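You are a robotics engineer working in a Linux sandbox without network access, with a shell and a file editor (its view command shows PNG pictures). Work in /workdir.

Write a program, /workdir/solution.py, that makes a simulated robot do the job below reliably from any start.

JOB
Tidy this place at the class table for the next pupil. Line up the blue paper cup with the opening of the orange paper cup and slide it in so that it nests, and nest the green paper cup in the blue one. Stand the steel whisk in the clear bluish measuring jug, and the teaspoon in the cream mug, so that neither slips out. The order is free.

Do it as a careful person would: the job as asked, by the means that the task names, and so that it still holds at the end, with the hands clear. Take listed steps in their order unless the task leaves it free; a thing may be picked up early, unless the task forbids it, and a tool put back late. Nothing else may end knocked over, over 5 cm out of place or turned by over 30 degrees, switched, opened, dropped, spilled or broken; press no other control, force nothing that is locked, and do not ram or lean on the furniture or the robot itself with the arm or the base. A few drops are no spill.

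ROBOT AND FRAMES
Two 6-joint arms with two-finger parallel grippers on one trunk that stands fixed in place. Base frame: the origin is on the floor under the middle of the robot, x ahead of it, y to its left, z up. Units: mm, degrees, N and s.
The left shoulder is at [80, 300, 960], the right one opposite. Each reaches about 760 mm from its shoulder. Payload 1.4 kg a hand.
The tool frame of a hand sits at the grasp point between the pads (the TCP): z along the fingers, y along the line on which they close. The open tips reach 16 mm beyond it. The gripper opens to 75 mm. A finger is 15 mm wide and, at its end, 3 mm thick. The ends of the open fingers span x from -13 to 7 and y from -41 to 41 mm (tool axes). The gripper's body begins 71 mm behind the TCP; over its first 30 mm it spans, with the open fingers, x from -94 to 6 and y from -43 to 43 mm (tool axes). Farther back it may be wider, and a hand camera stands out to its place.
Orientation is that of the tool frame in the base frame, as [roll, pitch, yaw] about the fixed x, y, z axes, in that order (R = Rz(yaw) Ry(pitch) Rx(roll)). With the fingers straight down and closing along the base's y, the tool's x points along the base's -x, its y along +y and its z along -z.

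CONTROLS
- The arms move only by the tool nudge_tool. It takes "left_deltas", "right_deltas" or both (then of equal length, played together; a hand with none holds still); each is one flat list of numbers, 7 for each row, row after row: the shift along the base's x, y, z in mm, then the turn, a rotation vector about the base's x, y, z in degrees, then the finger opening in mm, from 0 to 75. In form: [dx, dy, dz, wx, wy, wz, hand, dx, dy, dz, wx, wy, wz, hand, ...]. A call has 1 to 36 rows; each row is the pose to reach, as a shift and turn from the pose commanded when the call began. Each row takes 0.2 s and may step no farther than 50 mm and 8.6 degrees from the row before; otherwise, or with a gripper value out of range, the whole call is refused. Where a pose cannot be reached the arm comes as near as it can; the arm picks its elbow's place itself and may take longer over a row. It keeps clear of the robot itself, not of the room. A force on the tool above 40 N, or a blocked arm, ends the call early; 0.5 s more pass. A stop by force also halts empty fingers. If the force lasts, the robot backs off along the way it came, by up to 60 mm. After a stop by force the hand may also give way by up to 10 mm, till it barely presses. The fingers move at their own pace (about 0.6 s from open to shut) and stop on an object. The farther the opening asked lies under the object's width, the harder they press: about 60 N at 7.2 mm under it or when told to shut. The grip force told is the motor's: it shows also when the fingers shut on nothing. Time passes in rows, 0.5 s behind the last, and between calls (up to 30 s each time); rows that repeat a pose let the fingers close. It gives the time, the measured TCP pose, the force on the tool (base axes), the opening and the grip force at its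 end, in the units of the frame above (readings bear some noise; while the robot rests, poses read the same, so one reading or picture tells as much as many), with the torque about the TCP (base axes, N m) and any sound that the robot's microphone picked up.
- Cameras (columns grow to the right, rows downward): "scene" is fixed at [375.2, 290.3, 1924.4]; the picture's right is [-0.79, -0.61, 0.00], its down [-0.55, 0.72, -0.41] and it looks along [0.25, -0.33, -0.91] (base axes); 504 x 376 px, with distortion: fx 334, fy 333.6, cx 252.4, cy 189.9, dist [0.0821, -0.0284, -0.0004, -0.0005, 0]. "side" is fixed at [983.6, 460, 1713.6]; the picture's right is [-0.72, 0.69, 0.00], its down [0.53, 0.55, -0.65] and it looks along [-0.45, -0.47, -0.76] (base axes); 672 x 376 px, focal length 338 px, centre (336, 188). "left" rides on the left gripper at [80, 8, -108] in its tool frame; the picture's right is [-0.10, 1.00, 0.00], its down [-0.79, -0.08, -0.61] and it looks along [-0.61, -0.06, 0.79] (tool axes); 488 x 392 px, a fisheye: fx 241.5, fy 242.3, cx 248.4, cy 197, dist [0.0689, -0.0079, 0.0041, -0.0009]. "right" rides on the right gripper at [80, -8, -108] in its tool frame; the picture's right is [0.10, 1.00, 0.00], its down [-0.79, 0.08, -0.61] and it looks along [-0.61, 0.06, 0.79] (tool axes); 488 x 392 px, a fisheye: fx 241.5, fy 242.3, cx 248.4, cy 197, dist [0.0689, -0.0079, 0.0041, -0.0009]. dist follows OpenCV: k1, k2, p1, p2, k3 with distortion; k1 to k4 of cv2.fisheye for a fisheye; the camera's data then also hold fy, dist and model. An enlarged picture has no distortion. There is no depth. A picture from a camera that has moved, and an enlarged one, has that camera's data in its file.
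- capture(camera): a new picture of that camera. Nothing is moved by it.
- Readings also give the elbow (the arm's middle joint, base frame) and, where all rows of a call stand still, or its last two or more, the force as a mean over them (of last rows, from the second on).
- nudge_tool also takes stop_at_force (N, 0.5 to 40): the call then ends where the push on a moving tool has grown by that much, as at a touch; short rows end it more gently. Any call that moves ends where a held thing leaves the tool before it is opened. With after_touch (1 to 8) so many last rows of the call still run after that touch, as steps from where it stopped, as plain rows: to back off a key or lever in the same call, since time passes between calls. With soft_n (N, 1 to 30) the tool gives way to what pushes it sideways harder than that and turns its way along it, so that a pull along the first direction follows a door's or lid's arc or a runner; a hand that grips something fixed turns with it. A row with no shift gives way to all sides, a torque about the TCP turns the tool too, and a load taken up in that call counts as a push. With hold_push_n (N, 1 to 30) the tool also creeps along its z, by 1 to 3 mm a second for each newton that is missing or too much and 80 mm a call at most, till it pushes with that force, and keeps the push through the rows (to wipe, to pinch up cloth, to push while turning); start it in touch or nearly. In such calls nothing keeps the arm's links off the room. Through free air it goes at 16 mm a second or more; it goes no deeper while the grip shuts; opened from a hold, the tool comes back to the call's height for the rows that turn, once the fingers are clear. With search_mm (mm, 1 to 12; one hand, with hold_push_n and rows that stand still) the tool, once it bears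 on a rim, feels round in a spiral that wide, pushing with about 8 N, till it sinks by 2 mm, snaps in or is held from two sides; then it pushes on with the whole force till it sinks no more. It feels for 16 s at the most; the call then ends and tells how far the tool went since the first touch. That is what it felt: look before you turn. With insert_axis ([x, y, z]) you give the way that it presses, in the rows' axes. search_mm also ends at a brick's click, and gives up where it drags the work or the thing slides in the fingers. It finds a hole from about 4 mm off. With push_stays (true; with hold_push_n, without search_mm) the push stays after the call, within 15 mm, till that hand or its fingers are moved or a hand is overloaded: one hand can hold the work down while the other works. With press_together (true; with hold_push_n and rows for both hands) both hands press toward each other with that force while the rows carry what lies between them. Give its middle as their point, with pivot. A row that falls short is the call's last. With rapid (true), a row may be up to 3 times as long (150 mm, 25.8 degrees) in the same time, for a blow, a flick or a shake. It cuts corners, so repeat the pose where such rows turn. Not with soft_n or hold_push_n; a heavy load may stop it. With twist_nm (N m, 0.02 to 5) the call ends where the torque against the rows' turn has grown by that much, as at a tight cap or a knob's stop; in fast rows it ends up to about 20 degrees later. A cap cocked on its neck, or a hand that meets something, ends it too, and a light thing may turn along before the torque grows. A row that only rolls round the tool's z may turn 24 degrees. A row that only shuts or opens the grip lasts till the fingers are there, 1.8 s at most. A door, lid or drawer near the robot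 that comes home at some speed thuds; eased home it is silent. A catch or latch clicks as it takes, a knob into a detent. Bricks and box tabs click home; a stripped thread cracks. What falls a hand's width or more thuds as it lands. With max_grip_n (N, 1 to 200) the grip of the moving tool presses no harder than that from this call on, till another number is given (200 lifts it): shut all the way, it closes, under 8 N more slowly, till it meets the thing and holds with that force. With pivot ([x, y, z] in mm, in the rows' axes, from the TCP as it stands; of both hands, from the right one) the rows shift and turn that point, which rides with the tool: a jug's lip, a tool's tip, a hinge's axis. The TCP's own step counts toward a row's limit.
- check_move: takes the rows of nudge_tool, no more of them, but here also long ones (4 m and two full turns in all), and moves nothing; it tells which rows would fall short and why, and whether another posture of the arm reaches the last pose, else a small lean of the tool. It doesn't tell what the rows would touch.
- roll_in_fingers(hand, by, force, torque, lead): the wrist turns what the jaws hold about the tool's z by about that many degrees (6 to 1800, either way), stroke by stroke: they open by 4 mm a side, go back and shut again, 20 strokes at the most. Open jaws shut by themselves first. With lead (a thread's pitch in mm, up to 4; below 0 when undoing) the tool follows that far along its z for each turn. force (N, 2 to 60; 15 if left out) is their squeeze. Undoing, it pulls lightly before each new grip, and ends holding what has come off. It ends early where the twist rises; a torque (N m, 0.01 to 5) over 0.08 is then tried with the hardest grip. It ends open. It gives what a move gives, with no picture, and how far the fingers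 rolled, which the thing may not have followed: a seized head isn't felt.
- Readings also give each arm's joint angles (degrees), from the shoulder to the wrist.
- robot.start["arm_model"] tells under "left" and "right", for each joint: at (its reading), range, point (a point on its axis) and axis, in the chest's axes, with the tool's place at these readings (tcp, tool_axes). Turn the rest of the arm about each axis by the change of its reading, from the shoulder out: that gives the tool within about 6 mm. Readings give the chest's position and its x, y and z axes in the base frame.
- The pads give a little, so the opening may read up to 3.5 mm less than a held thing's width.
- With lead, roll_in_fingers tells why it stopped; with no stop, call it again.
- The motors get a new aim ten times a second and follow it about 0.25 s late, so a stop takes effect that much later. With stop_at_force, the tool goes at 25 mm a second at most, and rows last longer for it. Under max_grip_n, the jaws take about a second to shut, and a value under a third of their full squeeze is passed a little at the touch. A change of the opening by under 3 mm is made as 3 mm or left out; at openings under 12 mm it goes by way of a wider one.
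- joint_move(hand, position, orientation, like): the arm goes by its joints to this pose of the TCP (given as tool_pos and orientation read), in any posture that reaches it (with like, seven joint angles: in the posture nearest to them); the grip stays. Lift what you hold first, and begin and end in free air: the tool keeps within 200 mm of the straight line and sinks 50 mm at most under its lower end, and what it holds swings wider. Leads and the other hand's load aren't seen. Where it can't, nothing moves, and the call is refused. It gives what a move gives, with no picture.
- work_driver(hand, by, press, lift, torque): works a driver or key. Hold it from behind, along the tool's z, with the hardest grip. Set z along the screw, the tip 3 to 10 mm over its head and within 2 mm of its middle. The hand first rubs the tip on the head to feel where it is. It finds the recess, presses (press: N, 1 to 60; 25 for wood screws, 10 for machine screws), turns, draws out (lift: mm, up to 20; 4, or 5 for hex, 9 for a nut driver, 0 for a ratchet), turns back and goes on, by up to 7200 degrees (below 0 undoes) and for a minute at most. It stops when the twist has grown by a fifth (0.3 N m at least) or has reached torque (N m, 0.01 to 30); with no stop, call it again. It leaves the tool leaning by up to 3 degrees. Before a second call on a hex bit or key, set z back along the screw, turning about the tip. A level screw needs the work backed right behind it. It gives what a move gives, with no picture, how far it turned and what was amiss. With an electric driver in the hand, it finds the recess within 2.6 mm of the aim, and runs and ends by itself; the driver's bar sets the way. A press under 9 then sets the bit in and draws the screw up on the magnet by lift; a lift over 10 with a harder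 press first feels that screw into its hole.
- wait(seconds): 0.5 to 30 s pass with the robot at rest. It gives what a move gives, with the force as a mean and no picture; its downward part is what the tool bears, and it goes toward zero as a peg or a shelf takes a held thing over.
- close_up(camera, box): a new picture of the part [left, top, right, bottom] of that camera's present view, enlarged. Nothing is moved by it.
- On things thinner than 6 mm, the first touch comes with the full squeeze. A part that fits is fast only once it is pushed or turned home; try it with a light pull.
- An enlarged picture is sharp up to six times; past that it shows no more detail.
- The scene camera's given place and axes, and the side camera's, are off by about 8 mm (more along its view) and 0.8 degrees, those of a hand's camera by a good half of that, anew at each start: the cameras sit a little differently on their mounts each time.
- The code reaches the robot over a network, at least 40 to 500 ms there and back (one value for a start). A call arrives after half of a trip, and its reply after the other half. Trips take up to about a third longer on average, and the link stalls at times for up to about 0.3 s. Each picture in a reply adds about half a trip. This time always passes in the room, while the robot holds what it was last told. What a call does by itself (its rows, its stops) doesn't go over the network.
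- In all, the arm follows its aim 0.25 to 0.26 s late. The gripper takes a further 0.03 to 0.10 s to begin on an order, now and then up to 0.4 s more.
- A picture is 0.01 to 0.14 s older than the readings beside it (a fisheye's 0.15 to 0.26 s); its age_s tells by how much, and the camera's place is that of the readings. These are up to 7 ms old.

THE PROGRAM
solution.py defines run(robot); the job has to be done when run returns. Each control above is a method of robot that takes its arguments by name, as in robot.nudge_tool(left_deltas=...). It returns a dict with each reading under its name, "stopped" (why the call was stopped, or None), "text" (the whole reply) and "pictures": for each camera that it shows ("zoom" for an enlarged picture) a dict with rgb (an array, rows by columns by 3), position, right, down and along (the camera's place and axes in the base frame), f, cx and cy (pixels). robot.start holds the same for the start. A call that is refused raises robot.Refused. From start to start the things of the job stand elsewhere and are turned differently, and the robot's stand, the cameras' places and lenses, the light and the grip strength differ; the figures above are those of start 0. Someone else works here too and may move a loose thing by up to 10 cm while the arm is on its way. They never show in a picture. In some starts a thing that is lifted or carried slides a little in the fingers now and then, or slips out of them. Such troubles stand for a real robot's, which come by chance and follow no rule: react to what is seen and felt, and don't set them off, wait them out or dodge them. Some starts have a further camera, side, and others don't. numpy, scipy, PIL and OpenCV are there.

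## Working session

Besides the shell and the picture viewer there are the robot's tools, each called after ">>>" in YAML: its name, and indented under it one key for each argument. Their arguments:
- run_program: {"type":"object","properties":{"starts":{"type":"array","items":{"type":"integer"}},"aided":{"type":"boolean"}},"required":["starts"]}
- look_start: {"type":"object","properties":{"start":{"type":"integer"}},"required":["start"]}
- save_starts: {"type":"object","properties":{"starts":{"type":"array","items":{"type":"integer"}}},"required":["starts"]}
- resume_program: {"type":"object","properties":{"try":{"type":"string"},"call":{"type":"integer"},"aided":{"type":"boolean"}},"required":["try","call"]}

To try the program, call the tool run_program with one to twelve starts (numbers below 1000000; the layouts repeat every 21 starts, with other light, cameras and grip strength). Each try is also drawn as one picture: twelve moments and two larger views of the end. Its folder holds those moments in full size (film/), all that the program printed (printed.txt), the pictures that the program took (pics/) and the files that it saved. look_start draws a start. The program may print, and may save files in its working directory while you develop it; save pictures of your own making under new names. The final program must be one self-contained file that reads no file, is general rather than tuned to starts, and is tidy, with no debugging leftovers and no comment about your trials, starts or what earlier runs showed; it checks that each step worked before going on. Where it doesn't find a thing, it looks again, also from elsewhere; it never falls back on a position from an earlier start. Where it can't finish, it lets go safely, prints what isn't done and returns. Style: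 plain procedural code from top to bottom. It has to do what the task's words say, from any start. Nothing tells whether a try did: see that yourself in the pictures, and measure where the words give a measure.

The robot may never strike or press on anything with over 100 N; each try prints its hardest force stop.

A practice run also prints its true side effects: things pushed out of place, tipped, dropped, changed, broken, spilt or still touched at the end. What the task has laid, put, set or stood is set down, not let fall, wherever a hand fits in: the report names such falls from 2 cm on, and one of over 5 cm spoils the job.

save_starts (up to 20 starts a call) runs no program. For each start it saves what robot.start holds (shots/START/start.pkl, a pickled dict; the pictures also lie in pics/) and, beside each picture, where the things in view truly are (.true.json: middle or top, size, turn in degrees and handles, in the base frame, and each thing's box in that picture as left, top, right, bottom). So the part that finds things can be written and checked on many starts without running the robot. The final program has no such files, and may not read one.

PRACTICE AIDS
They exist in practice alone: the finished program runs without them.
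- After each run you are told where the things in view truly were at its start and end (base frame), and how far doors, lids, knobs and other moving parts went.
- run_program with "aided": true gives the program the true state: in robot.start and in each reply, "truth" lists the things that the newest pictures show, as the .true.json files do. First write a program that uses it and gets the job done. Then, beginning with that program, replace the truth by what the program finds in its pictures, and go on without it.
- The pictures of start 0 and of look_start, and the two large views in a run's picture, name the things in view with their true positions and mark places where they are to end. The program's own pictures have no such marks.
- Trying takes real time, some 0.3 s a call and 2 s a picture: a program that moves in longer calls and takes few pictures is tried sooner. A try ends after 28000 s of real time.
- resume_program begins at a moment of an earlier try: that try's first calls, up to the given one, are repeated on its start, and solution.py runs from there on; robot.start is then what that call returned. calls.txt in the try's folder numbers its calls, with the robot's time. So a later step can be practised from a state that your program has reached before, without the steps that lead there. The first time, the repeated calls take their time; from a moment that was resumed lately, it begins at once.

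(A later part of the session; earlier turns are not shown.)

```bash
cd /workdir && cat src/60_tasks.py src/90_run.py
```

```text
# ---------------------------------------------------------------- looking

# The likeness above which a thing counts as seen.
SURE = 0.76


def prepared(s, camera):
    """The picture with its edges, and with what may hide things in it."""
    robot = [balls for hand, arm in s.arms.items()
             for balls in robot_balls(arm, joints_now(s, arm), s.reading[hand + "_grip_width"])]
    return dict(camera, edges=edge_field(camera["rgb"]), robot=np.vstack(robot), things=s.things)


def look(s, arm, *things):
    """The hand camera's picture, and a close overhead one of these things."""
    own = true_camera(arm, hand_picture(s, arm))
    scene = scene_camera(s, s.scene)
    pixels = project(scene, [along(thing, height) for thing in things for height in (0, thing.length)])
    low, high = pixels.min(0), pixels.max(0)
    size = np.array([4, 3]) * max(((high - low + 50) / [4, 3]).max(), scene["f"] / 10)
    return [prepared(s, own), prepared(s, scene_camera(s, zoom(s, (low + high) / 2, *size)))]


def topmost(group):
    return [thing for thing in group if thing.kind == group[0].kind][-1]


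def located(s, thing, cameras):
    """Correct the place of a thing, with all that is nested with it; tells whether the pictures show it there."""
    group = stack(s, thing)
    top = topmost(group)
    before = pose_of(top)
    fit_on_table(top, cameras)
    for other in group:
        other.position = other.position + (top.position - before[0]) * (other is not top)
    show(s, 'located', top, cameras, before) #DBG
    return likeness(top, cameras) > SURE


def hidden(thing, cameras):
    return len(supports(thing, cameras)) < 4


def seen_nested(s, cup, cameras):
    """Whether the pictures show the cup, in its colour, nested in the one it was brought to; if so, it is noted there."""
    vessel, last = cup.bound_for, pose_of(cup)
    if not (cup.kind == "cup" and vessel and vessel.seen):
        return False
    cup.position, cup.axes = nested = along(vessel, FLOOR["cup"]), vessel.axes
    fit(cup, cameras, middle_of(cup), np.diag([2.5, 2.5, 0, 3, 3, 3]))
    show(s, 'inside', cup, cameras, nested) #DBG
    log(f'   colour {colour_lead(s, cup, cup, cameras[:1], 70, 79):.2f}') #DBG
    cup.seen = (np.linalg.norm(cup.position - nested[0]) < 16 and angle_between(cup.axes[:, 2], UP) < 12
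                and likeness(cup, cameras) > SURE and colour_lead(s, cup, cup, cameras[:1], 70, 79) > 0.15)
    (cup.position, cup.axes), cup.inside = (nested, vessel) if cup.seen else (last, None)
    return cup.seen


def opening_view(vessel, cameras):
    """A top view of the vessel's opening, in logarithms of brightness."""
    reach = int(RIMS[vessel.kind][-1]) + 5
    return np.log(blur(mosaic(cameras, level_grid((-reach, reach + 1) * 2, vessel.length) + vessel.position)[0], 0.8) + 25)


def filled(vessel, cameras):
    """Whether the vessel's opening shows something that it did not show while it was empty."""
    view = opening_view(vessel, cameras)
    view -= np.median(view - vessel.empty, (0, 1))
    change = np.maximum(view - cv2.dilate(vessel.empty, disc(1)), cv2.erode(vessel.empty, disc(1)) - view).max(-1)
    log('   filled', vessel.kind, ((change > 0.25) * disc(len(view) // 2)).sum()) #DBG
    return ((change > 0.25) * disc(len(view) // 2)).sum() > 50


def possible(s, guess, camera):
    """Whether a thing could be seen at this place: no other thing is there, or hides much of it."""
    others = [other for other in s.things.values() if other.seen]
    return (all(apart(middle_of(other), middle_of(guess)) > 45 for other in others)
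            and least_gap(others, placed(thing_balls(guess), pose_of(guess)), table=False) > -8
            and in_sight(guess, camera, outline(guess, camera["position"])[0]).mean() > 0.66)


def find(s, thing, cameras):
    """Search the table for a thing, with all that is in it; tells whether it was found."""
    group = stack(s, thing)
    top, last = topmost(group), [pose_of(member) for member in group]
    pictures = cameras + [true_camera(arm, picture) for arm, picture in s.glimpses]
    start, options = top.position, []
    for score, guess in candidates(s, cameras, top.kind, FLOOR["cup"] * (len(group) - 1) * (top.kind == "cup")):
        if possible(s, guess, cameras[0]):
            score += colour_lead(s, top, guess, pictures, 25, 72) if top.kind == "cup" else 0
            options.append((score + 0.3 * (apart(guess.position, start) < 130), guess))
    for _, guess in sorted(options, key=lambda option: -option[0])[:3]:
        for member, (position, _) in zip(group, last):
            member.position, member.seen = position + guess.position - start, True
        top.axes = guess.axes
        if located(s, thing, cameras):
            if thing.kind in HANDLE:
                thing.handle = find_handle(thing, pictures)
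            thing.bound_for = None
            return True
    for member, pose in zip(group, last):
        (member.position, member.axes), member.seen = pose, False
    return False


def survey(s):
    """Look over the table from above: what is still in its place, what is in its vessel, and where the rest is."""
    above = [prepared(s, scene_camera(s, tile)) for tile in photograph_table(s)]
    held = [arm.held.thing for arm in s.arms.values() if arm.held]
    things = [thing for thing in s.things.values() if not any(thing is load for load in held)]
    for thing in things:
        if thing.seen and not thing.inside and not located(s, thing, above):
            for member in stack(s, thing):
                member.seen = False
    for thing in things:
        if thing.kind in PARTS and thing.bound_for and thing.bound_for.seen:
            thing.seen = filled(thing.bound_for, above)
            thing.inside = thing.bound_for if thing.seen else None
        if not thing.seen and not thing.inside:
            find(s, thing, above)
    for thing, vessel in ((s.things[name], s.things[target]) for name, target in STEPS):
        if thing.kind in PARTS and vessel.seen and not thing.bound_for:
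            vessel.empty = opening_view(vessel, above)
    s.clutter = find_clutter(s, above)
    survey_report(s, above) #DBG


def viewpoint(s, arm, point, things):
    """A clear posture from which the hand camera sees the point from above and aside, or None."""
    toward = azimuth_of(point - arm.base)
    for rise, back in product((40, 90, 140, 200), (150, 200, 100)):
        q = joints_for(arm, (point + UP * rise - heading(toward) * back, aim(toward, 45 + rise / 8)))
        if joint_room(arm, q) > 5 and clearance(arm, q, things) > 30:
            return q
    return None


def look_elsewhere(s, thing):
    """Search for a thing with the hand cameras: in the vessel it was brought to, then on the table."""
    vessel = thing.bound_for
    points = [along(vessel, vessel.length)] if vessel else []
    points += [np.array([s.table.front + ahead, y, TABLE + 130]) for y, ahead in product((250, 0, -250), (130, 330))]
    for point in points:
        arm = s.arms["left" if point[1] > -30 else "right"]
        q = viewpoint(s, arm, point, obstacles(s))
        for other in s.arms.values():
            if other is not arm:
                park(s, other)
        if q is not None and travel(s, arm, q):
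            cameras = look(s, arm, vessel or thing)
            if seen_nested(s, thing, cameras) or find(s, thing, cameras[:1]):
                break
    for arm in s.arms.values():
        park(s, arm)


# ---------------------------------------------------------------- handling

GRIP_FORCE = {"cup": 15, "whisk": 45, "teaspoon": 35}
# After a missed grip of the teaspoon, the soft arm is sent this much lower, till the fingertips rest on the table.
PRESS = 8.0


def travel(s, arm, goal):
    """Go to a posture past all things; tells whether the arm got there."""
    path = route(arm, joints_now(s, arm), goal, obstacles(s, arm.held and arm.held.thing))
    if path is None: log('  NO ROUTE') #DBG
    return path is not None and not any(follow(s, arm, [q], 28 if arm.held else 40) for q in path)


def move_to(s, arm, pose, pace):
    return follow(s, arm, [joints_for(arm, pose)], pace)


def park(s, arm):
    if miss(s, arm, parked(arm)) > 40 and not travel(s, arm, parked(arm)):
        raise_hand(s, arm)


def still_holding(s, arm):
    """Whether the load is still between the fingers; if not, it has to be searched for."""
    if arm.held and s.reading[arm.hand + "_grip_width"] < 0.8:
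        log("  LOST load", len(CALLS) - 1, s.reading["stopped"]) #DBG
        thing = arm.held.thing
        thing.position, thing.axes = compose(pose_now(s, arm), arm.held.pose)
        thing.seen, arm.held = False, None
    return arm.held is not None


def look_at_load(s, arm, *others):
    """Measure how the load sits in the fingers; gives the pictures."""
    thing, tool = arm.held.thing, pose_now(s, arm)
    thing.position, thing.axes = expected = compose(tool, arm.held.pose)
    cameras = look(s, arm, thing, *others)
    x, y, z = tool[1].T
    still, fits = np.zeros(3), []
    freedom = np.array([np.r_[y * 6, still], np.r_[x * 2, still], np.r_[z * 2, still],
                        np.r_[still, x * 3], np.r_[still, y * 1.5], np.r_[still, z * 3]])
    for swing, slide in [(0, 0)] + list(product((-30, -15, 0, 15, 30), (-12, 0, 12))):
        start = compose((tool[0] + z * 10 + x * slide, turn(y * swing)), raised(expected, -tool[0] - z * 10))
        thing.position, thing.axes = start
        fit(thing, cameras, tool[0] + z * 10, freedom)
        fits.append((likeness(thing, cameras) - abs(swing) / 150 - abs(slide) / 100, pose_of(thing)))
        if fits[0][0] > SURE + 0.08 or fits[0][0] == 0:
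            break
    thing.position, thing.axes = max(fits, key=first_of)[1]
    show(s, 'held' + 'X' * (len(fits) > 1), thing, cameras, expected) #DBG
    arm.held = holding(thing, tool)
    return cameras


def pick(s, thing, plan):
    """Approach, look, grasp and lift; tells whether the thing is in the hand."""
    arm = plan.arm
    arm.grip = OPENING[thing.kind]
    if not travel(s, arm, plan.postures[0]):
        return False
    for stage in (1, 2):
        before = pose_of(thing)
        if located(s, thing, look(s, arm, thing)):
            plan.poses = [compose(compose(pose_of(thing), inverse(before)), pose) for pose in plan.poses]
            stopped = reach(s, arm, joints_for(arm, plan.poses[stage]), 12, 3)
            status(s, arm, joints_for(arm, plan.poses[stage]), stopped) #DBG
            if not stopped:
                continue
        move_to(s, arm, plan.poses[0], 12)
        return False
    if thing.kind == "teaspoon" and thing.misses:
        move_to(s, arm, raised(plan.poses[-1], -UP * PRESS), 5)
        status(s, arm, joints_for(arm, plan.poses[2]), 'pressed') #DBG
    set_grip(s, arm, 0, max_grip_n=GRIP_FORCE[thing.kind])
    status(s, arm, joints_for(arm, plan.poses[2]), 'closed') #DBG
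    arm.held, plan.origin = holding(thing, pose_now(s, arm)), pose_of(thing)
    move_to(s, arm, raised(plan.poses[-1], UP * 28), 8)
    if still_holding(s, arm):
        look_at_load(s, arm)
    else:
        thing.misses += 1
    return still_holding(s, arm)


def let_go(s, arm, away):
    """Open the fingers where the hand is, and draw it back by this shift."""
    relax(s, arm)
    set_grip(s, arm, s.reading[arm.hand + "_grip_width"] + 20)
    arm.held.thing.seen, arm.held = False, None
    pose = pose_now(s, arm)
    follow(s, arm, [joints_for(arm, raised(pose, away * share)) for share in (0.5, 1)], 10)


def put_down(s, plan):
    """Set the load on the table, with the hand at the grasp pose of this plan."""
    arm, thing = plan.arm, plan.arm.held.thing
    if travel(s, arm, plan.postures[-1]) and still_holding(s, arm):
        move_to(s, arm, raised(plan.poses[-1], -UP * 2), 8)
        status(s, arm, plan.postures[2], 'down') #DBG
        (thing.position, thing.axes), thing.bound_for = compose(plan.poses[-1], arm.held.pose), None
        let_go(s, arm, (plan.poses[1][0] - plan.poses[2][0]) * 1.5)


def put_back(s, plan):
    """Set the load down where it was taken with this plan, or else on another free spot."""
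    arm, thing = plan.arm, plan.arm.held.thing
    others = obstacles(s, thing)
    for there in [make_thing(thing.kind, *plan.origin)] + [there for _, there in resting_places(s, thing)]:
        if still_holding(s, arm) and least_gap(others, placed(thing_balls(there), pose_of(there)), table=False) > 10:
            taken = compose(plan.poses[-1], arm.held.pose) if thing.kind == "cup" else plan.origin
            change = compose(pose_of(there), inverse(taken))
            down = grasp_plan(arm, there, [compose(change, pose) for pose in plan.poses], others)
            if down:
                put_down(s, down)


def lift_over(s, arm, height):
    """Raise the load till it hangs clear above this height, if the arm can."""
    thing = arm.held.thing
    for q in lifted(arm, joints_now(s, arm), obstacles(s, thing), 6):
        load = placed(thing_balls(thing), compose(pose_at(arm, q), arm.held.pose))
        if (load[:, 2] - load[:, 3]).min() > height + 10:
            follow(s, arm, [q], 28)
            return


def sees_vessel(s, arm, vessel):
    """Measure the load and the vessel under it, from farther back if it is hidden; tells whether it is there."""
    cameras = look_at_load(s, arm, vessel)
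    position, axes = pose_now(s, arm)
    back = joints_for(arm, (position - unit((position - arm.base) * [1, 1, 0]) * 90, axes))
    if (hidden(vessel, cameras) and joint_room(arm, back) > 3
            and clearance(arm, back, obstacles(s, arm.held.thing)) > 10 and travel(s, arm, back)):
        log('  BACKED OFF') #DBG
        cameras = look(s, arm, vessel)
    return located(s, vessel, cameras)


def lowered_in(s, arm, vessel):
    """Whether the pictures show the load's lower end well down inside the vessel."""
    cameras = look_at_load(s, arm, vessel)
    if not hidden(vessel, cameras) and not located(s, vessel, cameras):
        return False
    x, y, z = (arm.held.thing.position - vessel.position) @ vessel.axes
    log('   lowered', np.array([x, y, z])) #DBG
    return np.hypot(x, y) < radius_at(vessel, 0) - 5 and z < FLOOR[vessel.kind] + 45


def put_in(s, arm, vessel):
    """Carry the load over the vessel, line the two up, lower it in and let go; tells whether it was let go."""
    thing, near = arm.held.thing, None
    lift_over(s, arm, along(vessel, vessel.length)[2])
    for _ in range(2):
        way = still_holding(s, arm) and placing(s, arm, arm.held, vessel, near)
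        if not way: log('  NO WAY') #DBG
        if not (way and travel(s, arm, way[1][0]) and still_holding(s, arm)):
            return False
        if near is None and not sees_vessel(s, arm, vessel):
            return False
        near, postures, thing.bound_for = way[1][0], way[1], vessel
    log(f'   way {way[0]:.1f}') #DBG
    stopped = reach(s, arm, postures[0], 10, 4) or follow(s, arm, postures[1:], 10)
    status(s, arm, postures[-1], stopped) #DBG
    if stopped or not still_holding(s, arm) or not lowered_in(s, arm, vessel):
        follow(s, arm, postures[-2::-1], 10)
        return False
    if thing.kind == "cup":
        let_go(s, arm, UP * 35)
        seen_nested(s, thing, look(s, arm, thing, vessel))
    else:
        let_go(s, arm, -pose_now(s, arm)[1][:, 2] * 55)
        toward, (aside, lean) = azimuth_of(thing.axes[:, 2]), SLANT[thing.kind]
        thing.position, thing.axes = along(vessel, FLOOR[vessel.kind]) - heading(toward) * aside, leaning(toward, lean + 7)
    return True


def step_aside(s, arm):
    """Swing the load outward over the table, so that the overhead camera sees the things."""
    things = obstacles(s, arm.held.thing)
    for swing in (35, 45, 55, 25):
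        goal = joints_now(s, arm) - [swing, 0, 0, 0, 0, 0]
        if still_holding(s, arm) and clearance(arm, goal, things) > 30 and travel(s, arm, goal):
            return


def attempt(s, thing, vessel):
    """One try at a step: put the thing in its vessel, or lay it out better for that; tells if there was a way."""
    known, shift = {}, None
    plan = choose_grasp(s, thing, vessel, thing, known)
    if not plan or plan.cost > 3 and thing.kind != "cup":
        shift = choose_shift(s, thing, vessel, known, plan.cost - 0.5 if plan else 15)
    log("PLAN", thing.kind, plan and f'{plan.cost:.1f} {plan.arm.hand}', shift and (f'{shift[0].cost:.1f} {shift[0].arm.hand}', shift[1].poses[-1][0])) #DBG
    plan = shift[0] if shift else plan
    if not plan:
        return False
    arm = plan.arm
    if pick(s, thing, plan):
        if shift:
            put_down(s, shift[1])
        elif not put_in(s, arm, vessel) and still_holding(s, arm):
            step_aside(s, arm)
            survey(s)
            if vessel.seen and still_holding(s, arm):
                put_in(s, arm, vessel)
    if still_holding(s, arm):
        put_back(s, plan)
    if still_holding(s, arm):
        let_go(s, arm, UP * 35)
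    park(s, arm)
    return True


# ---------------------------------------------------------------- the job

TRIES = 12


def prepare(s):
    """Calibrate the cameras and the arms against each other."""
    for arm in s.arms.values():
        raise_hand(s, arm)
    s.tiles = photograph_table(s)
    map_table(s)
    for arm in s.arms.values():
        if not calibrate(s, arm):
            calibrate(s, arm)
    map_table(s)
    keep(s, 'state2.pkl') #DBG


def open_steps(s):
    return [(name, target) for name, target in STEPS if s.things[name].inside is not s.things[target]]


def work(s):
    """Survey the table and try the next step, until all are seen to be done or their tries are used up."""
    tries, put_off = dict.fromkeys(STEPS, TRIES), dict.fromkeys(STEPS, 0)
    while True:
        survey(s)
        steps = open_steps(s)
        ready = [step for step in steps if tries[step] > 0 and step[1] not in dict(steps)]
        if not ready:
            return
        step = min(ready, key=put_off.get)
        thing, vessel = (s.things[name] for name in step)
        tries[step] -= 1
        if not vessel.seen:
            look_elsewhere(s, stack(s, vessel)[0])
        if not thing.seen and not thing.inside:
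            look_elsewhere(s, thing)
        if not thing.inside and not (thing.seen and vessel.seen and attempt(s, thing, vessel)):
            tries[step] -= 3
            put_off[step] += 1
        log('ROUND', step, tries[step], 'c', len(CALLS) - 1) #DBG


def run(robot):
    s = begin(robot)
    prepare(s)
    work(s)
    for name, target in open_steps(s):
        print(f"Not done: the {name} is not seen in the {target}.")
    if not open_steps(s):
        print("Done: the cups are nested, the teaspoon stands in the mug and the whisk in the jug.")
```

```bash
cd /workdir && cat src/10_geom.py src/20_arm.py
```

```text
"""Nest three paper cups, stand a whisk in a jug and a teaspoon in a mug.

The program first calibrates the arms against the overhead camera by matching hand
camera pictures to a map of the table. It then finds each thing by its shape, plans
reachable and collision-free moves, looks again just before each grasp and release,
and checks the result of every step. Lengths are in mm and angles in degrees.
"""
from itertools import permutations, product
from types import SimpleNamespace

import cv2
import numpy as np
from scipy.optimize import least_squares

UP = np.array([0.0, 0.0, 1.0])
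HANDS = ("left", "right")
SIDE = {"left": 1, "right": -1}

# What goes into what, in the order of work; the light, tall stack of cups is finished last.
STEPS = (("blue cup", "orange cup"), ("teaspoon", "mug"), ("whisk", "jug"), ("green cup", "blue cup"))
NAMES = ("blue cup", "orange cup", "green cup", "jug", "mug", "whisk", "teaspoon")

# The table top and the part of it that is searched (x from, x to, y from, y to).
TABLE = 851.0
AREA = (230, 960, -640, 640)


# ---------------------------------------------------------------- geometry

def first_of(items):
    return items[0]


def unit(v):
    return np.asarray(v, float) / max(np.linalg.norm(v), 1e-9)


def cross(a, b):
    return np.array([a[1] * b[2] - a[2] * b[1], a[2] * b[0] - a[0] * b[2], a[0] * b[1] - a[1] * b[0]])


def turn(vector):
    """Rotation matrix of a rotation vector."""
    return cv2.Rodrigues(np.radians(np.asarray(vector, float)))[0]


def turn_of(matrix):
    """Rotation vector of a rotation matrix."""
    return np.degrees(cv2.Rodrigues(matrix)[0].ravel())


def heading(azimuth):
    return np.array([np.cos(np.radians(azimuth)), np.sin(np.radians(azimuth)), 0.0])


def azimuth_of(v):
    return np.degrees(np.arctan2(v[1], v[0]))


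def angle_between(a, b):
    return np.degrees(np.arccos(np.clip(unit(a) @ unit(b), -1, 1)))


def aim(azimuth, pitch, roll=0.0):
    """Tool axes with the fingers toward the azimuth, pitched down from level."""
    y = heading(azimuth + 90)
    z = turn(y * pitch) @ heading(azimuth)
    return np.column_stack([cross(y, z), y, z]) @ turn([0, 0, roll])


def blend(a, b, share):
    """The pose that lies the given share of the way from pose a to pose b."""
    return a[0] + (b[0] - a[0]) * share, turn(turn_of(b[1] @ a[1].T) * share) @ a[1]


def blur(image, sigma):
    return cv2.GaussianBlur(image, (0, 0), sigma)


def disc(radius):
    return cv2.getStructuringElement(cv2.MORPH_ELLIPSE, (2 * radius + 1, 2 * radius + 1))


# ---------------------------------------------------------------- cameras

def picture_of(reply):
    return with_axes(next(iter(reply["pictures"].values())))


def with_axes(picture):
    u, _, vt = np.linalg.svd(np.column_stack([picture["right"], picture["down"], picture["along"]]))
    return dict(picture, position=np.asarray(picture["position"], float), axes=u @ vt)


def shifted(camera, error):
    """The camera turned by error[:3] and moved by error[3:]."""
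    return dict(camera, axes=turn(error[:3]) @ camera["axes"], position=camera["position"] + error[3:])


def project(camera, points):
    """Pixels of points of the base frame."""
    local = (np.asarray(points, float) - camera["position"]) @ camera["axes"]
    x, y, z = local[..., 0], local[..., 1], local[..., 2]
    if camera.get("model") == "fisheye":
        r = np.maximum(np.hypot(x, y), 1e-9)
        angle = np.minimum(np.arctan2(r, z), 1.6)
        gain = angle * fisheye_gain(camera, angle) / r
        x, y = x * gain, y * gain
    else:
        x, y = x / np.maximum(z, 1), y / np.maximum(z, 1)
        if camera.get("model") == "radial":
            x, y = distort(camera, x, y)
    return np.stack([camera["cx"] + camera["f"] * x, camera["cy"] + camera.get("fy", camera["f"]) * y], -1)


def fisheye_gain(camera, angle):
    k, a2 = camera["dist"], angle * angle
    return 1 + a2 * (k[0] + a2 * (k[1] + a2 * (k[2] + a2 * k[3])))


def distort(camera, x, y):
    k1, k2, p1, p2, k3 = camera["dist"]
    r2 = np.minimum(x * x + y * y, 2)
    gain = 1 + r2 * (k1 + r2 * (k2 + r2 * k3))
    return (x * gain + 2 * p1 * x * y + p2 * (r2 + 2 * x * x),
            y * gain + 2 * p2 * x * y + p1 * (r2 + 2 * y * y))


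def sight_lines(camera, pixels):
    """Directions (base frame) through pixels of a fisheye or an undistorted picture."""
    x = (pixels[..., 0] - camera["cx"]) / camera["f"]
    y = (pixels[..., 1] - camera["cy"]) / camera.get("fy", camera["f"])
    z = np.ones_like(x)
    if camera.get("model") == "fisheye":
        r = angle = np.maximum(np.hypot(x, y), 1e-9)
        for _ in range(6):
            angle = r / fisheye_gain(camera, angle)
        z = r / np.tan(angle)
    lines = np.stack([x, y, z], -1)
    return lines / np.linalg.norm(lines, axis=-1, keepdims=True) @ camera["axes"].T


def on_level(origin, lines, height):
    """Where sight lines meet the level plane at this height."""
    return origin + lines * ((height - origin[2]) / np.minimum(lines[..., 2:], -0.01))


def pixel_grid(camera):
    rows, columns = camera["rgb"].shape[:2]
    return np.stack(np.meshgrid(np.arange(columns), np.arange(rows)), -1).astype(float)


def level_grid(box, height, step=1.0):
    """Points of a level plane; rows run along x and columns along y."""
    x, y = np.meshgrid(np.arange(box[0], box[1], step), np.arange(box[2], box[3], step), indexing="ij")
    return np.stack([x, y, np.full_like(x, height)], -1)


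def sample(camera, points, image):
    """Values of an image of this camera at a 2-d array of points, and which are in view."""
    pixels = project(camera, points).astype(np.float32)
    u, v = pixels[..., 0], pixels[..., 1]
    inside = (u >= 0) & (u <= image.shape[1] - 1) & (v >= 0) & (v <= image.shape[0] - 1)
    return cv2.remap(image, u, v, cv2.INTER_LINEAR, borderMode=cv2.BORDER_REPLICATE), inside


def paleness(rgb):
    """Near 1 for white and grey, near 0.3 for the orange mats, whatever the brightness."""
    rgb = rgb.astype(np.float32) + 8
    return (rgb[..., 1] + rgb[..., 2]) / (2 * rgb[..., 0])


# ---------------------------------------------------------------- arm model

# Link lengths, the forearm's fixed bend and the TCP's place beside and beyond the wrist.
HIP, UPPER_ARM, FOREARM, WRIST, BEND = 20.0, 264.0, 252.3, 74.0, 13.77
TCP_ASIDE, TCP_BEYOND = 44.0, 166.3
JOINTS = [0, 1, 3, 4, 5, 6]
# How far each joint gives under gravity, in degrees per metre of lever.
SAG = np.array([0.0, 2.2, 2.0, 3.9, 10.6, 0.0])
# How far each joint trails its command through friction, in degrees.
FRICTION = np.array([0.22, 0.72, 0.48, 0.48, 0.37, 0.3])
# Expected size of an arm's errors: joint offsets, base turn and shift, camera turn and shift.
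ARM_SPREAD = np.array([0.5, 0.8, 1.0, 4, 1.5, 2.5] + [0.4, 1.0, 0.3, 15, 5, 5] + [0.45] * 3 + [5] * 3)


def describe_arm(start, hand):
    model = start["arm_model"][hand]
    base = np.array(model["point"][0]) * [1, 1, 0] + start["chest position"]
    camera = with_axes(start["pictures"][hand])
    position, axes = read_pose(start, hand)
    limits = np.array(model["range"], float)[JOINTS]
    limits[2, 0] = BEND + 8
    return SimpleNamespace(
        hand=hand, side=SIDE[hand], base=base, limits=limits, error=np.zeros(18),
        lens=((camera["position"] - position) @ axes, axes.T @ camera["axes"]),
        command=(position, axes), grip=75.0, tips=None, held=None)


def read_pose(reading, hand):
    roll, pitch, yaw = reading[hand + "_orientation"]
    axes = turn([0, 0, yaw]) @ turn([0, pitch, 0]) @ turn([roll, 0, 0])
    return np.array(reading[hand + "_tool_pos"], float), axes


def ideal_chain(arm, q):
    """Shoulder, elbow, wrist, wrist crossing and TCP, and the tool's axes, of a faultless arm."""
    out = heading(-arm.side * q[0])
    angles = np.radians([q[1], q[1] + q[2] - BEND, q[1] + q[2] + q[3], q[1] + q[2] + q[3] + 90])
    upper, fore, link, x0 = np.outer(np.sin(angles), out) + np.outer(np.cos(angles), UP)
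    swing, roll = np.radians([arm.side * (q[4] - 90), -arm.side * q[5]])
    z = link * np.cos(swing) + cross(UP, out) * np.sin(swing)
    x = x0 * np.cos(roll) + cross(z, x0) * np.sin(roll)
    links = [arm.base + HIP * out, UPPER_ARM * upper, FOREARM * fore, WRIST * link, TCP_ASIDE * x + TCP_BEYOND * z]
    return np.cumsum(links, 0), np.column_stack([x, cross(z, x), z])


def ideal_joints(arm, position, axes):
    """Joint angles of a faultless arm for a pose; out of reach shows as a straight elbow."""
    x, z = axes[:, 0], axes[:, 2]
    centre = position - TCP_ASIDE * x - TCP_BEYOND * z - arm.base
    azimuth = azimuth_of(centre)
    out = heading(azimuth)
    link = np.arctan2(z @ out, z[2]) % (2 * np.pi)
    swing = np.arcsin(np.clip(z @ cross(UP, out), -1, 1))
    reach, rise = centre @ out - HIP - WRIST * np.sin(link), centre[2] - WRIST * np.cos(link)
    cosine = (reach ** 2 + rise ** 2 - UPPER_ARM ** 2 - FOREARM ** 2) / (2 * UPPER_ARM * FOREARM)
    elbow = np.arccos(np.clip(cosine, -1, 1))
    shoulder = np.arctan2(reach, rise) - np.arctan2(FOREARM * np.sin(elbow), UPPER_ARM + FOREARM * np.cos(elbow))
    x0 = out * np.cos(link) - UP * np.sin(link)
    roll = np.arctan2(x @ cross(z, x0), x @ x0)
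    shoulder, elbow, link, swing, roll = np.degrees([shoulder, elbow, link, swing, roll])
    return np.array([-arm.side * azimuth, shoulder, elbow + BEND, link - shoulder - elbow - BEND,
                     90 + arm.side * swing, -arm.side * roll])


def joint_slip(arm, q):
    """True joint angles less those that the motors read."""
    (shoulder, elbow, wrist, centre, _), axes = ideal_chain(arm, q)
    out, load = heading(-arm.side * q[0]), axes @ [54.0, 0, 70]
    swing_axis = arm.side * cross(unit(centre - wrist), cross(UP, out))
    levers = np.array([0, (centre - shoulder) @ out, (centre - elbow) @ out, (centre + load - wrist) @ out,
                       cross(UP, load) @ swing_axis, 0]) / 1000
    return arm.error[:6] + SAG * levers


def chain(arm, q):
    """Like ideal_chain, for true joint angles on the arm's true base."""
    points, axes = ideal_chain(arm, q)
    tilt = turn(arm.error[6:9])
    return (points - arm.base) @ tilt.T + arm.base + arm.error[9:12], tilt @ axes


def pose_at(arm, q):
    points, axes = chain(arm, q)
    return points[-1], axes


def joints_for(arm, pose):
    """True joint angles for a true pose."""
    tilt = turn(arm.error[6:9])
    return ideal_joints(arm, (pose[0] - arm.base - arm.error[9:12]) @ tilt + arm.base, tilt.T @ pose[1])


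def true_joints(arm, pose_read):
    q = ideal_joints(arm, *pose_read)
    return q + joint_slip(arm, q)


def pose_to_command(arm, q):
    points, axes = ideal_chain(arm, q - joint_slip(arm, q - arm.error[:6]))
    return points[-1], axes


def joint_room(arm, q):
    """Degrees left to the nearest joint limit."""
    q = q - arm.error[:6]
    return min((q - arm.limits[:, 0]).min(), (arm.limits[:, 1] - q).min())


def camera_on(arm, pose, picture):
    """The picture's camera as it truly sits on a hand at this pose."""
    return dict(picture, position=pose[0] + pose[1] @ (arm.lens[0] + arm.error[15:18]),
                axes=pose[1] @ turn(arm.error[12:15]) @ arm.lens[1])


def true_camera(arm, picture):
    axes = picture["axes"] @ arm.lens[1].T
    q = true_joints(arm, (picture["position"] - axes @ arm.lens[0], axes))
    return camera_on(arm, pose_at(arm, q), picture)


# ---------------------------------------------------------------- moving

def joints_now(s, arm):
    return true_joints(arm, read_pose(s.reading, arm.hand))


def pose_now(s, arm):
    return pose_at(arm, joints_now(s, arm))


def send(s, arm, poses, **options):
    """Command these poses, one a row; gives the reason of a stop, if there was one."""
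    for first in range(0, len(poses), 18):
        rows, (position, axes) = poses[first:first + 18], arm.command
        flat = [float(v) for p, r in rows for v in (*(p - position), *turn_of(r @ axes.T), arm.grip)]
        try:
            s.reading = s.robot.nudge_tool(**{arm.hand + "_deltas": flat}, **options)
        except s.robot.Refused as refusal:
            log('  REFUSED', refusal) #DBG
            return f"refused: {refusal}"
        if s.reading["stopped"]:
            arm.command = read_pose(s.reading, arm.hand)
            return s.reading["stopped"]
        arm.command = rows[-1]
    return None


def follow(s, arm, postures, pace=40.0, urge=1.0):
    """Go through these postures by the joints, at about pace mm a row, leading each joint by its friction."""
    fine = []
    for a, b in zip([joints_now(s, arm)] + postures, postures):
        lead = urge * FRICTION * np.tanh((b - a) / 0.25)
        lead[2] = max(lead[2], BEND + 4 - b[2] + arm.error[2])
        fine += [pose_to_command(arm, q + lead) for q in np.linspace(a, b, 2 + int(np.abs(b - a).max() / 0.4))[1:]]
    fine = [blend(arm.command, fine[0], share) for share in np.linspace(0, 1, 12)] + fine
    poses = [arm.command]
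    for last, pose in zip(fine, fine[1:]):
        if (np.linalg.norm(pose[0] - poses[-1][0]) > pace
                or np.linalg.norm(turn_of(pose[1] @ poses[-1][1].T)) > min(pace / 4, 8)):
            poses.append(last)
        if np.linalg.norm(pose[0] - poses[-1][0]) > 48 or np.linalg.norm(turn_of(pose[1] @ poses[-1][1].T)) > 8.4:
            poses.append(blend(last, pose, 0.5))
    return send(s, arm, poses[1:] + [fine[-1]] * 2)


def miss(s, arm, q):
    """How far the hand is from where this posture would have it."""
    return np.linalg.norm(pose_at(arm, q)[0] - pose_now(s, arm)[0])


def reach(s, arm, q, pace, within):
    """Go to a posture, and urge the joints on where they have stuck short of it."""
    stopped = follow(s, arm, [q], pace)
    for urge in (1.2, 1.5):
        if not stopped and miss(s, arm, q) > within:
            stopped = follow(s, arm, [q], pace, urge)
    return stopped


def set_grip(s, arm, opening, **options):
    arm.grip = float(opening)
    send(s, arm, [arm.command] * 3, **options)
    return s.reading[arm.hand + "_grip_width"]


def relax(s, arm, sink=0.0):
    """Command the hand to where it is, so that it neither presses nor springs when it lets go."""
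    position, axes = read_pose(s.reading, arm.hand)
    send(s, arm, [blend(arm.command, (position - UP * sink, axes), share) for share in (0.25, 0.5, 0.75, 1)])
```

```bash
cd /workdir && cat src/40_find.py src/devwrap.py
```

```text
# ---------------------------------------------------------------- finding things

# Each thing as (height, radius) along its own z, from the end that is lowest when it stands.
PROFILES = {
    "cup": np.array([[0, 27.5], [80, 37], [82, 39], [101, 41]]),
    "mug": np.array([[0, 39.0], [95, 39.0]]),
    "jug": np.array([[0, 50.0], [145, 60.0]]),
    "whisk": np.array([[0, 1], [3, 9], [10, 16], [22, 23], [43, 26], [65, 24], [100, 16], [140, 7],
                       [161, 4], [162, 7.5], [169, 9.5], [274, 9.5], [275, 3], [287, 3.0]]),
    "teaspoon": np.array([[0, 1], [2, 5.5], [8, 10.5], [16, 13.3], [23, 14], [30, 13.3], [38, 10.5], [44, 5.5],
                          [47, 2], [80, 2.7], [125, 4.3], [137, 4.2], [140, 1.5]])}
# Utensils: telling stretches of the outline (from, to, points), and the height of both ends as they lie.
PARTS = {"whisk": [(1, 24, 8), (35, 150, 14), (172, 272, 16)], "teaspoon": [(1, 13, 7), (32, 45, 7), (52, 137, 16)]}
LYING = {"whisk": (29.0, 9.0), "teaspoon": (12.0, 2.5)}
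# How far the teaspoon arches out of its straight line, as (height, bulge toward its upper face).
ARCH = np.array([[0, -3], [25, -0.5], [45, 2], [52, 4], [60, 4], [80, 2], [100, -0.5], [120, -2], [140, -0.5]])
# Vessels: radii of the rim's edges, height of the inner floor, and how far the handle stands out.
RIMS = {"cup": (41.0,), "mug": (35.5, 39.0), "jug": (60.0,)}
BANDS = {"cup": (0, 13, 81.5), "mug": (0,), "jug": (0,)}
# The things that hide what lies behind them, and from which height on.
OPAQUE = {"cup": 0, "mug": 0, "whisk": 162}
FLOOR = {"cup": 34.0, "mug": 10.0, "jug": 7.0}
HANDLE = {"mug": 77.0, "jug": 108.0}
CUPS = ("blue cup", "orange cup", "green cup")
# Shares of red, green and blue in the three cups' colours, in cream and in grey.
COLOURS = np.array([[0.16, 0.35, 0.49], [0.6, 0.26, 0.14], [0.34, 0.48, 0.18], [0.4, 0.34, 0.26], [0.33, 0.32, 0.35]])


def make_thing(kind, position, axes):
    return SimpleNamespace(kind=kind, profile=PROFILES[kind], length=PROFILES[kind][-1, 0],
                           position=np.array(position, float), axes=axes, handle=0.0,
                           seen=False, inside=None, bound_for=None, misses=0, empty=None)


def make_post(position, radius, height):
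    return SimpleNamespace(kind="post", profile=np.array([[0, radius], [height, radius]]), length=height,
                           position=position, axes=np.eye(3))


def lying(kind, x, y, azimuth):
    """A utensil on the table with its middle at x, y and its handle toward the azimuth."""
    length, (low, high) = PROFILES[kind][-1, 0], LYING[kind]
    axes = aim(azimuth, np.degrees(np.arcsin((low - high) / length)))
    return make_thing(kind, [x, y, TABLE + (low + high) / 2] - axes[:, 2] * length / 2, axes)


def along(thing, height):
    return thing.position + thing.axes[:, 2] * height


def middle_of(thing):
    return along(thing, thing.length / 2)


def apart(a, b):
    return np.hypot(*(a - b)[:2])


def radius_at(thing, height):
    return np.interp(height, *thing.profile.T)


def ring(radius, height, angles):
    return np.stack(np.broadcast_arrays(radius * np.cos(angles), radius * np.sin(angles), height), -1)


def outline(thing, eye):
    """Points of the edges that show from the eye, their directions, and the part each belongs to."""
    eye = (eye - thing.position) @ thing.axes
    facing, away = np.arctan2(eye[1], eye[0]), max(np.hypot(eye[0], eye[1]), 1)
    curves = []
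    for (low, high, count), side in product(PARTS.get(thing.kind, [(6, thing.length - 8, 14)]), (-1, 1)):
        height = np.linspace(low, high, count)
        radius = radius_at(thing, height)
        graze = (radius + np.gradient(radius, height) * (eye[2] - height)) / away
        if thing.kind == "teaspoon":
            curves.append(ring(radius, height, side * np.pi / 2))
        elif np.abs(graze).mean() < 0.75:
            curves.append(ring(radius, height, facing + side * np.arccos(np.clip(graze, -0.9, 0.9))))
    if thing.kind == "whisk":
        curves += [ring(radius_at(thing, end), end, facing + np.linspace(-0.9, 0.9, 6)) for end in (162, 274)]
    elif thing.kind == "teaspoon":
        curves.append(ring(np.linspace(-2.5, 2.5, 6), thing.length - 0.5, np.pi / 2))
        curves = [curve - np.outer(np.interp(curve[:, 2], *ARCH.T), [1, 0, 0]) for curve in curves]
    else:
        curves += [ring(rim, thing.length, facing + quarter * np.pi / 2 + np.linspace(-0.72, 0.72, 12))
                   for rim, quarter in product(RIMS[thing.kind], range(4) if eye[2] > thing.length + 15 else [0])]
        if abs(graze[0]) < 0.6:
            curves += [ring(radius_at(thing, height), height, facing + np.linspace(-1.1, 1.1, 12))
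                       for height in BANDS[thing.kind]]
    directions = np.concatenate([np.gradient(curve, axis=0) for curve in curves])
    directions /= np.linalg.norm(directions, axis=1, keepdims=True)
    parts = np.concatenate([np.full(len(curve), i) for i, curve in enumerate(curves)])
    return np.concatenate(curves) @ thing.axes.T + thing.position, directions @ thing.axes.T, parts


def edge_field(rgb):
    """Edges as vectors of twice their direction's angle, about 1 long where an edge stands out."""
    down, right = np.gradient(blur(np.log(rgb.astype(np.float32) + 25), 0.9), axis=(0, 1))
    energy = (down * down + right * right).sum(-1)
    field = np.dstack([(down * down - right * right).sum(-1), -2 * (down * right).sum(-1)])
    return field / np.sqrt((energy + 1e-4) * (blur(energy, 4) + 2e-4))[..., None]


def doubled(steps):
    """Unit vectors of twice the angle of these steps in a picture."""
    u, v = steps[..., 0], steps[..., 1]
    return np.stack([u * u - v * v, 2 * u * v], -1) / (u * u + v * v + 1e-12)[..., None]


def edge_support(camera, field, points, directions):
    """How well the picture bears out edges at these points (a 2-d array)."""
    values, inside = sample(camera, points, field)
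    steps = project(camera, points[:1] + directions) - project(camera, points[:1])
    return np.minimum((values * doubled(steps)).sum(-1), 1.5) * inside


def in_sight(thing, camera, points):
    """Which of the thing's points are hidden neither by the robot nor by another thing."""
    lines = camera["position"] - points
    distance = np.linalg.norm(lines, axis=1, keepdims=True)
    lines, offsets = (lines / distance)[:, None], camera["robot"][:, :3] - points[:, None]
    ahead = np.clip((offsets * lines).sum(-1), 0, distance - 60)
    clear = (np.linalg.norm(offsets - ahead[..., None] * lines, axis=-1) > camera["robot"][:, 3] + 1).all(1)
    path = points[:, None] + lines * np.minimum(np.arange(0, 300, 4), distance)[..., None]
    for other in camera["things"].values():
        if other is not thing and other.seen and other.kind in OPAQUE:
            x, y, z = np.moveaxis((path - other.position) @ other.axes, -1, 0)
            within, level = np.hypot(x, y) < radius_at(other, z), (z > OPAQUE[other.kind]) & (z < other.length)
            clear &= ~((within[:, 1:] != within[:, :-1]) & level[:, 1:]).any(1)
    return clear


def visible_outline(thing, camera):
    points, directions, parts = outline(thing, camera["position"])
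    shown = in_sight(thing, camera, points) & sample(camera, points[None], camera["edges"])[1][0]
    return points[shown], directions[shown], parts[shown]


def supports(thing, cameras):
    """How well the pictures bear out each visible part of the thing's outline: about 1 if it is there."""
    found = []
    for camera in cameras:
        points, directions, parts = visible_outline(thing, camera)
        if len(points):
            across = np.cross(directions, points - camera["position"])
            across /= np.linalg.norm(across, axis=1, keepdims=True)
            near = points + across * np.array([0, -1.5, -0.75, 0.75, 1.5])[:, None, None]
            values = edge_support(camera, camera["edges"], near, directions).max(0)
            found += [values[parts == i].mean() for i in np.unique(parts) if (parts == i).sum() >= 5]
    return np.array(found)


def likeness(thing, cameras):
    """The geometric mean of the supports of the thing's visible parts; 0 if too few are visible."""
    values = supports(thing, cameras)
    return np.exp(np.log(np.maximum(values, 0.12)).mean()) if len(values) >= 2 else 0.0


def fit(thing, cameras, pivot, freedom):
    """Move the thing to where the pictures show it. Each row of freedom is a likely turn and shift."""
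    chance, freedom = np.random.default_rng(0), np.asarray(freedom, float)
    mean, cover = np.zeros(len(freedom)), np.eye(len(freedom))
    position, axes = thing.position, thing.axes
    for sigma in (4, 3, 2.5, 2, 1.5, 1, 1, 0.6, 0.6, 0.4):
        draws = np.vstack([mean, chance.multivariate_normal(mean, cover, 400)])
        steps = (draws - mean) @ freedom
        scores = -0.5 * (draws ** 2).sum(1)
        for camera in cameras:
            points, directions, _ = visible_outline(thing, camera)
            if len(points):
                levers = points - pivot - mean @ freedom[:, 3:]
                moved = points + steps[:, None, 3:] + np.cross(np.radians(steps[:, None, :3]), levers)
                scores += edge_support(camera, blur(camera["edges"], sigma), moved, directions).sum(1) * max(sigma, 1) / 2
        best = draws[np.argsort(-scores)[:25]]
        mean, cover = best.mean(0), np.cov(best.T) * 1.5 + np.eye(len(mean)) * 2e-4
        rotation, shift = turn((mean @ freedom)[:3]), (mean @ freedom)[3:]
        thing.position, thing.axes = pivot + shift + rotation @ (position - pivot), rotation @ axes


def fit_on_table(thing, cameras, spread=3.0):
    slides = [[0, 0, 0, spread, 0, 0], [0, 0, 0, 0, spread, 0]]
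    fit(thing, cameras, middle_of(thing), slides + [[0, 0, spread, 0, 0, 0]] * (thing.kind in PARTS))


def search(s, cameras, shapes, height, count):
    """Slide shapes that lie about the origin over a top view; gives the best (score, x, y, shape's number)."""
    step, border = 1.5, 104
    rgb, covered = mosaic(cameras, level_grid(AREA, height, step / 2))
    field = edge_field(rgb) * cv2.erode(covered.astype(np.uint8), disc(4))[..., None]
    strength = np.linalg.norm(field, axis=-1) + 1e-6
    ways = doubled(ring(1, 0, np.arange(16) * np.pi / 16)).astype(np.float32)
    layers = [blur((np.maximum(field @ way / strength, 0) ** 4 - 0.19) * strength * 1.25, 1.0) for way in ways]
    layers.append(cv2.morphologyEx((~mat_pixels(rgb)).astype(np.uint8), cv2.MORPH_OPEN, disc(2)))
    layers = [np.pad(cv2.dilate(layer, disc(1))[::2, ::2], border) for layer in layers]
    rows, columns = np.array(layers[0].shape) - 2 * border

    def mean_at(points, numbers):
        cells = np.round(points[:, :2] / step).astype(int) + border
        return sum(layers[n][r:r + rows, c:c + columns] for n, (r, c) in zip(numbers, cells)) / len(cells)

    best, which = np.zeros((rows, columns), np.float32), np.zeros((rows, columns), int)
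    for number, shape in enumerate(shapes):
        points, directions, parts = outline(shape, np.array([0, 0, 3000.0]))
        chosen = (doubled(directions[:, 1::-1]) @ ways.T).argmax(1)
        logs = [np.log(np.maximum(mean_at(points[parts == p], chosen[parts == p]), 0.1)) for p in np.unique(parts)]
        total = np.exp(np.mean(logs, 0))
        if shape.kind in PARTS:
            stations = np.linspace(170, 270, 12) if shape.kind == "whisk" else np.linspace(8, 132, 12)
            total *= mean_at(np.array([along(shape, h) for h in stations]), [-1] * 12)
        which[total > best] = number
        best = np.maximum(best, total)
    best *= s.table.top[(np.arange(rows) * step).astype(int)][:, (np.arange(columns) * step).astype(int)]
    found = []
    for _ in range(count):
        row, column = np.unravel_index(best.argmax(), best.shape)
        found.append((best[row, column], AREA[0] + row * step, AREA[2] + column * step, which[row, column]))
        cv2.circle(best, (int(column), int(row)), 20, 0, -1)
    return found


def candidates(s, cameras, kind, rise, count=6):
    """The likeliest places of a kind of thing on the table, best first, as (score, thing)."""
    if kind in PARTS:
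        turns = np.arange(0, 360, 2 if kind == "whisk" else 3)
        found = search(s, cameras, [lying(kind, 0, 0, a) for a in turns], TABLE + np.mean(LYING[kind]), count)
        return [(score, lying(kind, x, y, turns[i])) for score, x, y, i in found]
    shape = make_thing(kind, np.zeros(3), np.eye(3))
    found = search(s, cameras, [shape], TABLE + rise + shape.length, count)
    return [(score, make_thing(kind, [x, y, TABLE + rise], np.eye(3))) for score, x, y, _ in found]


def colour_lead(s, cup, place, cameras, low, high):
    """By what share the cup's own colour leads on the wall of a cup at this place, between two heights."""
    seen = [np.zeros((0, 3))]
    for camera in cameras:
        eye = (camera["position"] - place.position) @ place.axes
        height, angle = np.meshgrid(np.linspace(low, high, 8), np.arctan2(eye[1], eye[0]) + np.linspace(-0.6, 0.6, 8))
        wall = ring(radius_at(place, height), height, angle) @ place.axes.T + place.position
        rgb, inside = sample(camera, wall, camera["rgb"])
        seen.append(rgb[inside & (rgb.max(-1) > 35)] + 8.0)
    rgb = np.concatenate(seen)
    nearest = np.linalg.norm((rgb / rgb.sum(1, keepdims=True))[:, None] - COLOURS, axis=-1).argmin(1)
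    votes = np.bincount(nearest, minlength=len(COLOURS))[:4] / max(len(rgb), 1)
    own = [s.things[name] is cup for name in CUPS].index(True)
    return votes[own] - np.delete(votes, own).max()


def find_handle(thing, cameras):
    """The azimuth at which a handle hides the mat in most of the pictures."""
    reach = np.linspace(HANDLE[thing.kind] - 22, HANDLE[thing.kind] - 5, 6)
    heights = thing.length - np.array([14, 14, 16, 19, 24, 34])
    angles = np.radians(np.arange(0, 360, 4))[:, None]
    points, open_mat = ring(reach, heights, angles) + thing.position, 0
    for camera in cameras:
        mat, inside = sample(camera, points, mat_pixels(camera["rgb"]).astype(np.float32))
        open_mat += (mat * inside).sum(1) * (1 if camera.get("model") == "fisheye" else 3)
    return 4.0 * (open_mat + np.roll(open_mat, 1) + np.roll(open_mat, -1)).argmin()


def find_clutter(s, cameras):
    """Posts that stand for the big things on the mats that are no part of the job."""
    step, height = 2, 75
    rgb, covered = mosaic(cameras, level_grid(AREA, TABLE + 50, step))
    mats = cv2.morphologyEx(mat_pixels(rgb) * s.table.top[::step, ::step], cv2.MORPH_OPEN, disc(5))
    within = cv2.fillConvexPoly(np.zeros_like(mats), cv2.convexHull(cv2.findNonZero(mats)), 1)
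    blobs = cv2.morphologyEx(within * (covered & ~mat_pixels(rgb)), cv2.MORPH_OPEN, disc(24))
    circles = [cv2.minEnclosingCircle(edge) for edge in cv2.findContours(blobs, cv2.RETR_EXTERNAL, cv2.CHAIN_APPROX_NONE)[0]]
    posts = [make_post(np.array([AREA[0] + row * step, AREA[2] + column * step, TABLE]), radius * step + 5, height)
             for (column, row), radius in circles if radius * step < 120]
    return [post for post in posts if all(apart(post.position, middle_of(thing)) > 80 for thing in s.things.values())]


# ---- development wrapper
import pickle as _pk, time as _time, traceback as _tb
np.set_printoptions(suppress=True, linewidth=200, precision=1)
CALLS = []
def _wrap(robot):
    w = SimpleNamespace(start=robot.start, Refused=robot.Refused)
    CALLS.append(('start', {}, robot.start))
    def make(name):
        def f(**kw):
            r = getattr(robot, name)(**kw); CALLS.append((name, kw, r)); return r
        return f
    for name in ('nudge_tool', 'capture', 'close_up', 'wait', 'check_move', 'joint_move'):
        setattr(w, name, make(name))
    return w
def keep(s, name='state.pkl'):
    r = s.robot; s.robot = None; _pk.dump(s, open(name, 'wb')); s.robot = r
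    log('kept', name, 'after call', len(CALLS) - 1)
def restore(robot, name):
    s = _pk.load(open(name, 'rb')); s.robot = robot
    s.reading = robot.wait(seconds=0.5)
    for h, arm in s.arms.items():
        if not hasattr(arm, 'command'):
            C = _pk.load(open(name.rsplit('/', 1)[0] + '/calls.pkl', 'rb')); cmd = read_pose(C[0][2], h)
            for n, kw, r in C:
                d = kw.get(h + '_deltas')
                if d: cmd = (cmd[0] + d[-7:-4], turn(d[-4:-1]) @ cmd[1])
            arm.command = cmd
    if not hasattr(s, 'glimpses'):
        s.glimpses = [(v.arm, v.picture) for v in s.views]; s.clutter = []
        s.things = {name: make_thing(name.split()[-1], np.zeros(3), np.eye(3)) for name in NAMES}; map_table(s)
    for t in s.things.values(): t.__dict__.setdefault('bound_for', None); t.__dict__.setdefault('misses', 0); t.__dict__.setdefault('empty', None); t.profile = PROFILES[t.kind]
    return s
_run = run
def run(robot):
    try:
        _run(_wrap(robot))
    except Exception:
        _tb.print_exc()
    finally:
        _pk.dump(CALLS, open('calls.pkl', 'wb'))
SHOWN = [0]
def draw(cam, things, colour=(0, 255, 0)):
    im = np.ascontiguousarray(cam['rgb'][..., ::-1]).copy()
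    for th in things:
        for pts, c in ((outline(th, cam['position'])[0], (255, 0, 255)), (visible_outline(th, cam)[0], colour)):
            for u, v in project(cam, pts):
                if 0 <= u < im.shape[1] - 2 and 0 <= v < im.shape[0] - 2: im[int(round(v)), int(round(u))] = c
    return im
def true_of(thing):
    for name, kw, r in CALLS[:-9:-1]:
        c = [t for t in r.get('truth') or [] if t['name'].split()[-1] == thing.kind]
        mid = middle_of(thing) - heading(thing.handle) * -{'mug': 19, 'jug': 15}.get(thing.kind, 0)
        if c:
            t = min(c, key=lambda t: np.linalg.norm(t['centre'] - mid))
            return f"T{np.round(np.array(t['centre']) - mid).astype(int)} z{t['centre'][2]:.0f} t{t['tilt']}/{angle_between(thing.axes[:, 2], UP):.0f}"
    return ''
LOG = open('log.txt', 'w')
def log(*a): print(*a, file=LOG, flush=True)
def show(s, tag, thing, cameras, before):
    mid = thing.length / 2
    if len(cameras) <= 2:
        SHOWN[0] += 1
        ims = [draw(c, [thing]) for c in cameras]; h = max(i.shape[0] for i in ims)
        cv2.imwrite(f'look{SHOWN[0]:02d}_{tag}.jpg', np.hstack([np.pad(i, ((0, h - i.shape[0]), (0, 0), (0, 0))) for i in ims]), [1, 93])
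    log(f' [{SHOWN[0]}]' if len(cameras) <= 2 else '    ~', f'c{len(CALLS) - 1}', tag, thing.kind, 'mv', along(thing, mid) - before[0] - before[1][:, 2] * mid, f'{angle_between(thing.axes[:, 2], before[1][:, 2]):.1f}d L{likeness(thing, cameras):.2f}',
          *([supports(thing, [c]) for c in cameras] if len(cameras) <= 2 else []), true_of(thing))
def survey_report(s, above):
    log(f'SURVEY c{len(CALLS) - 1}', 'unseen', [n for n, t in s.things.items() if not t.seen], 'clutter', [(p.position[:2], round(p.profile[0, 1])) for p in s.clutter])
def status(s, arm, q, stopped):
    (p, r), (p1, r1) = pose_at(arm, q), pose_now(s, arm); h = arm.hand
    log(f'   c{len(CALLS) - 1} t{s.reading["time_s"]:.0f} err', p1 - p, f'{np.linalg.norm(turn_of(r @ r1.T)):.1f}', 'F', np.array(s.reading[h + '_ft_force']), 'w', s.reading[h + '_grip_width'], s.reading[h + '_gripper_force'], stopped or '')
```

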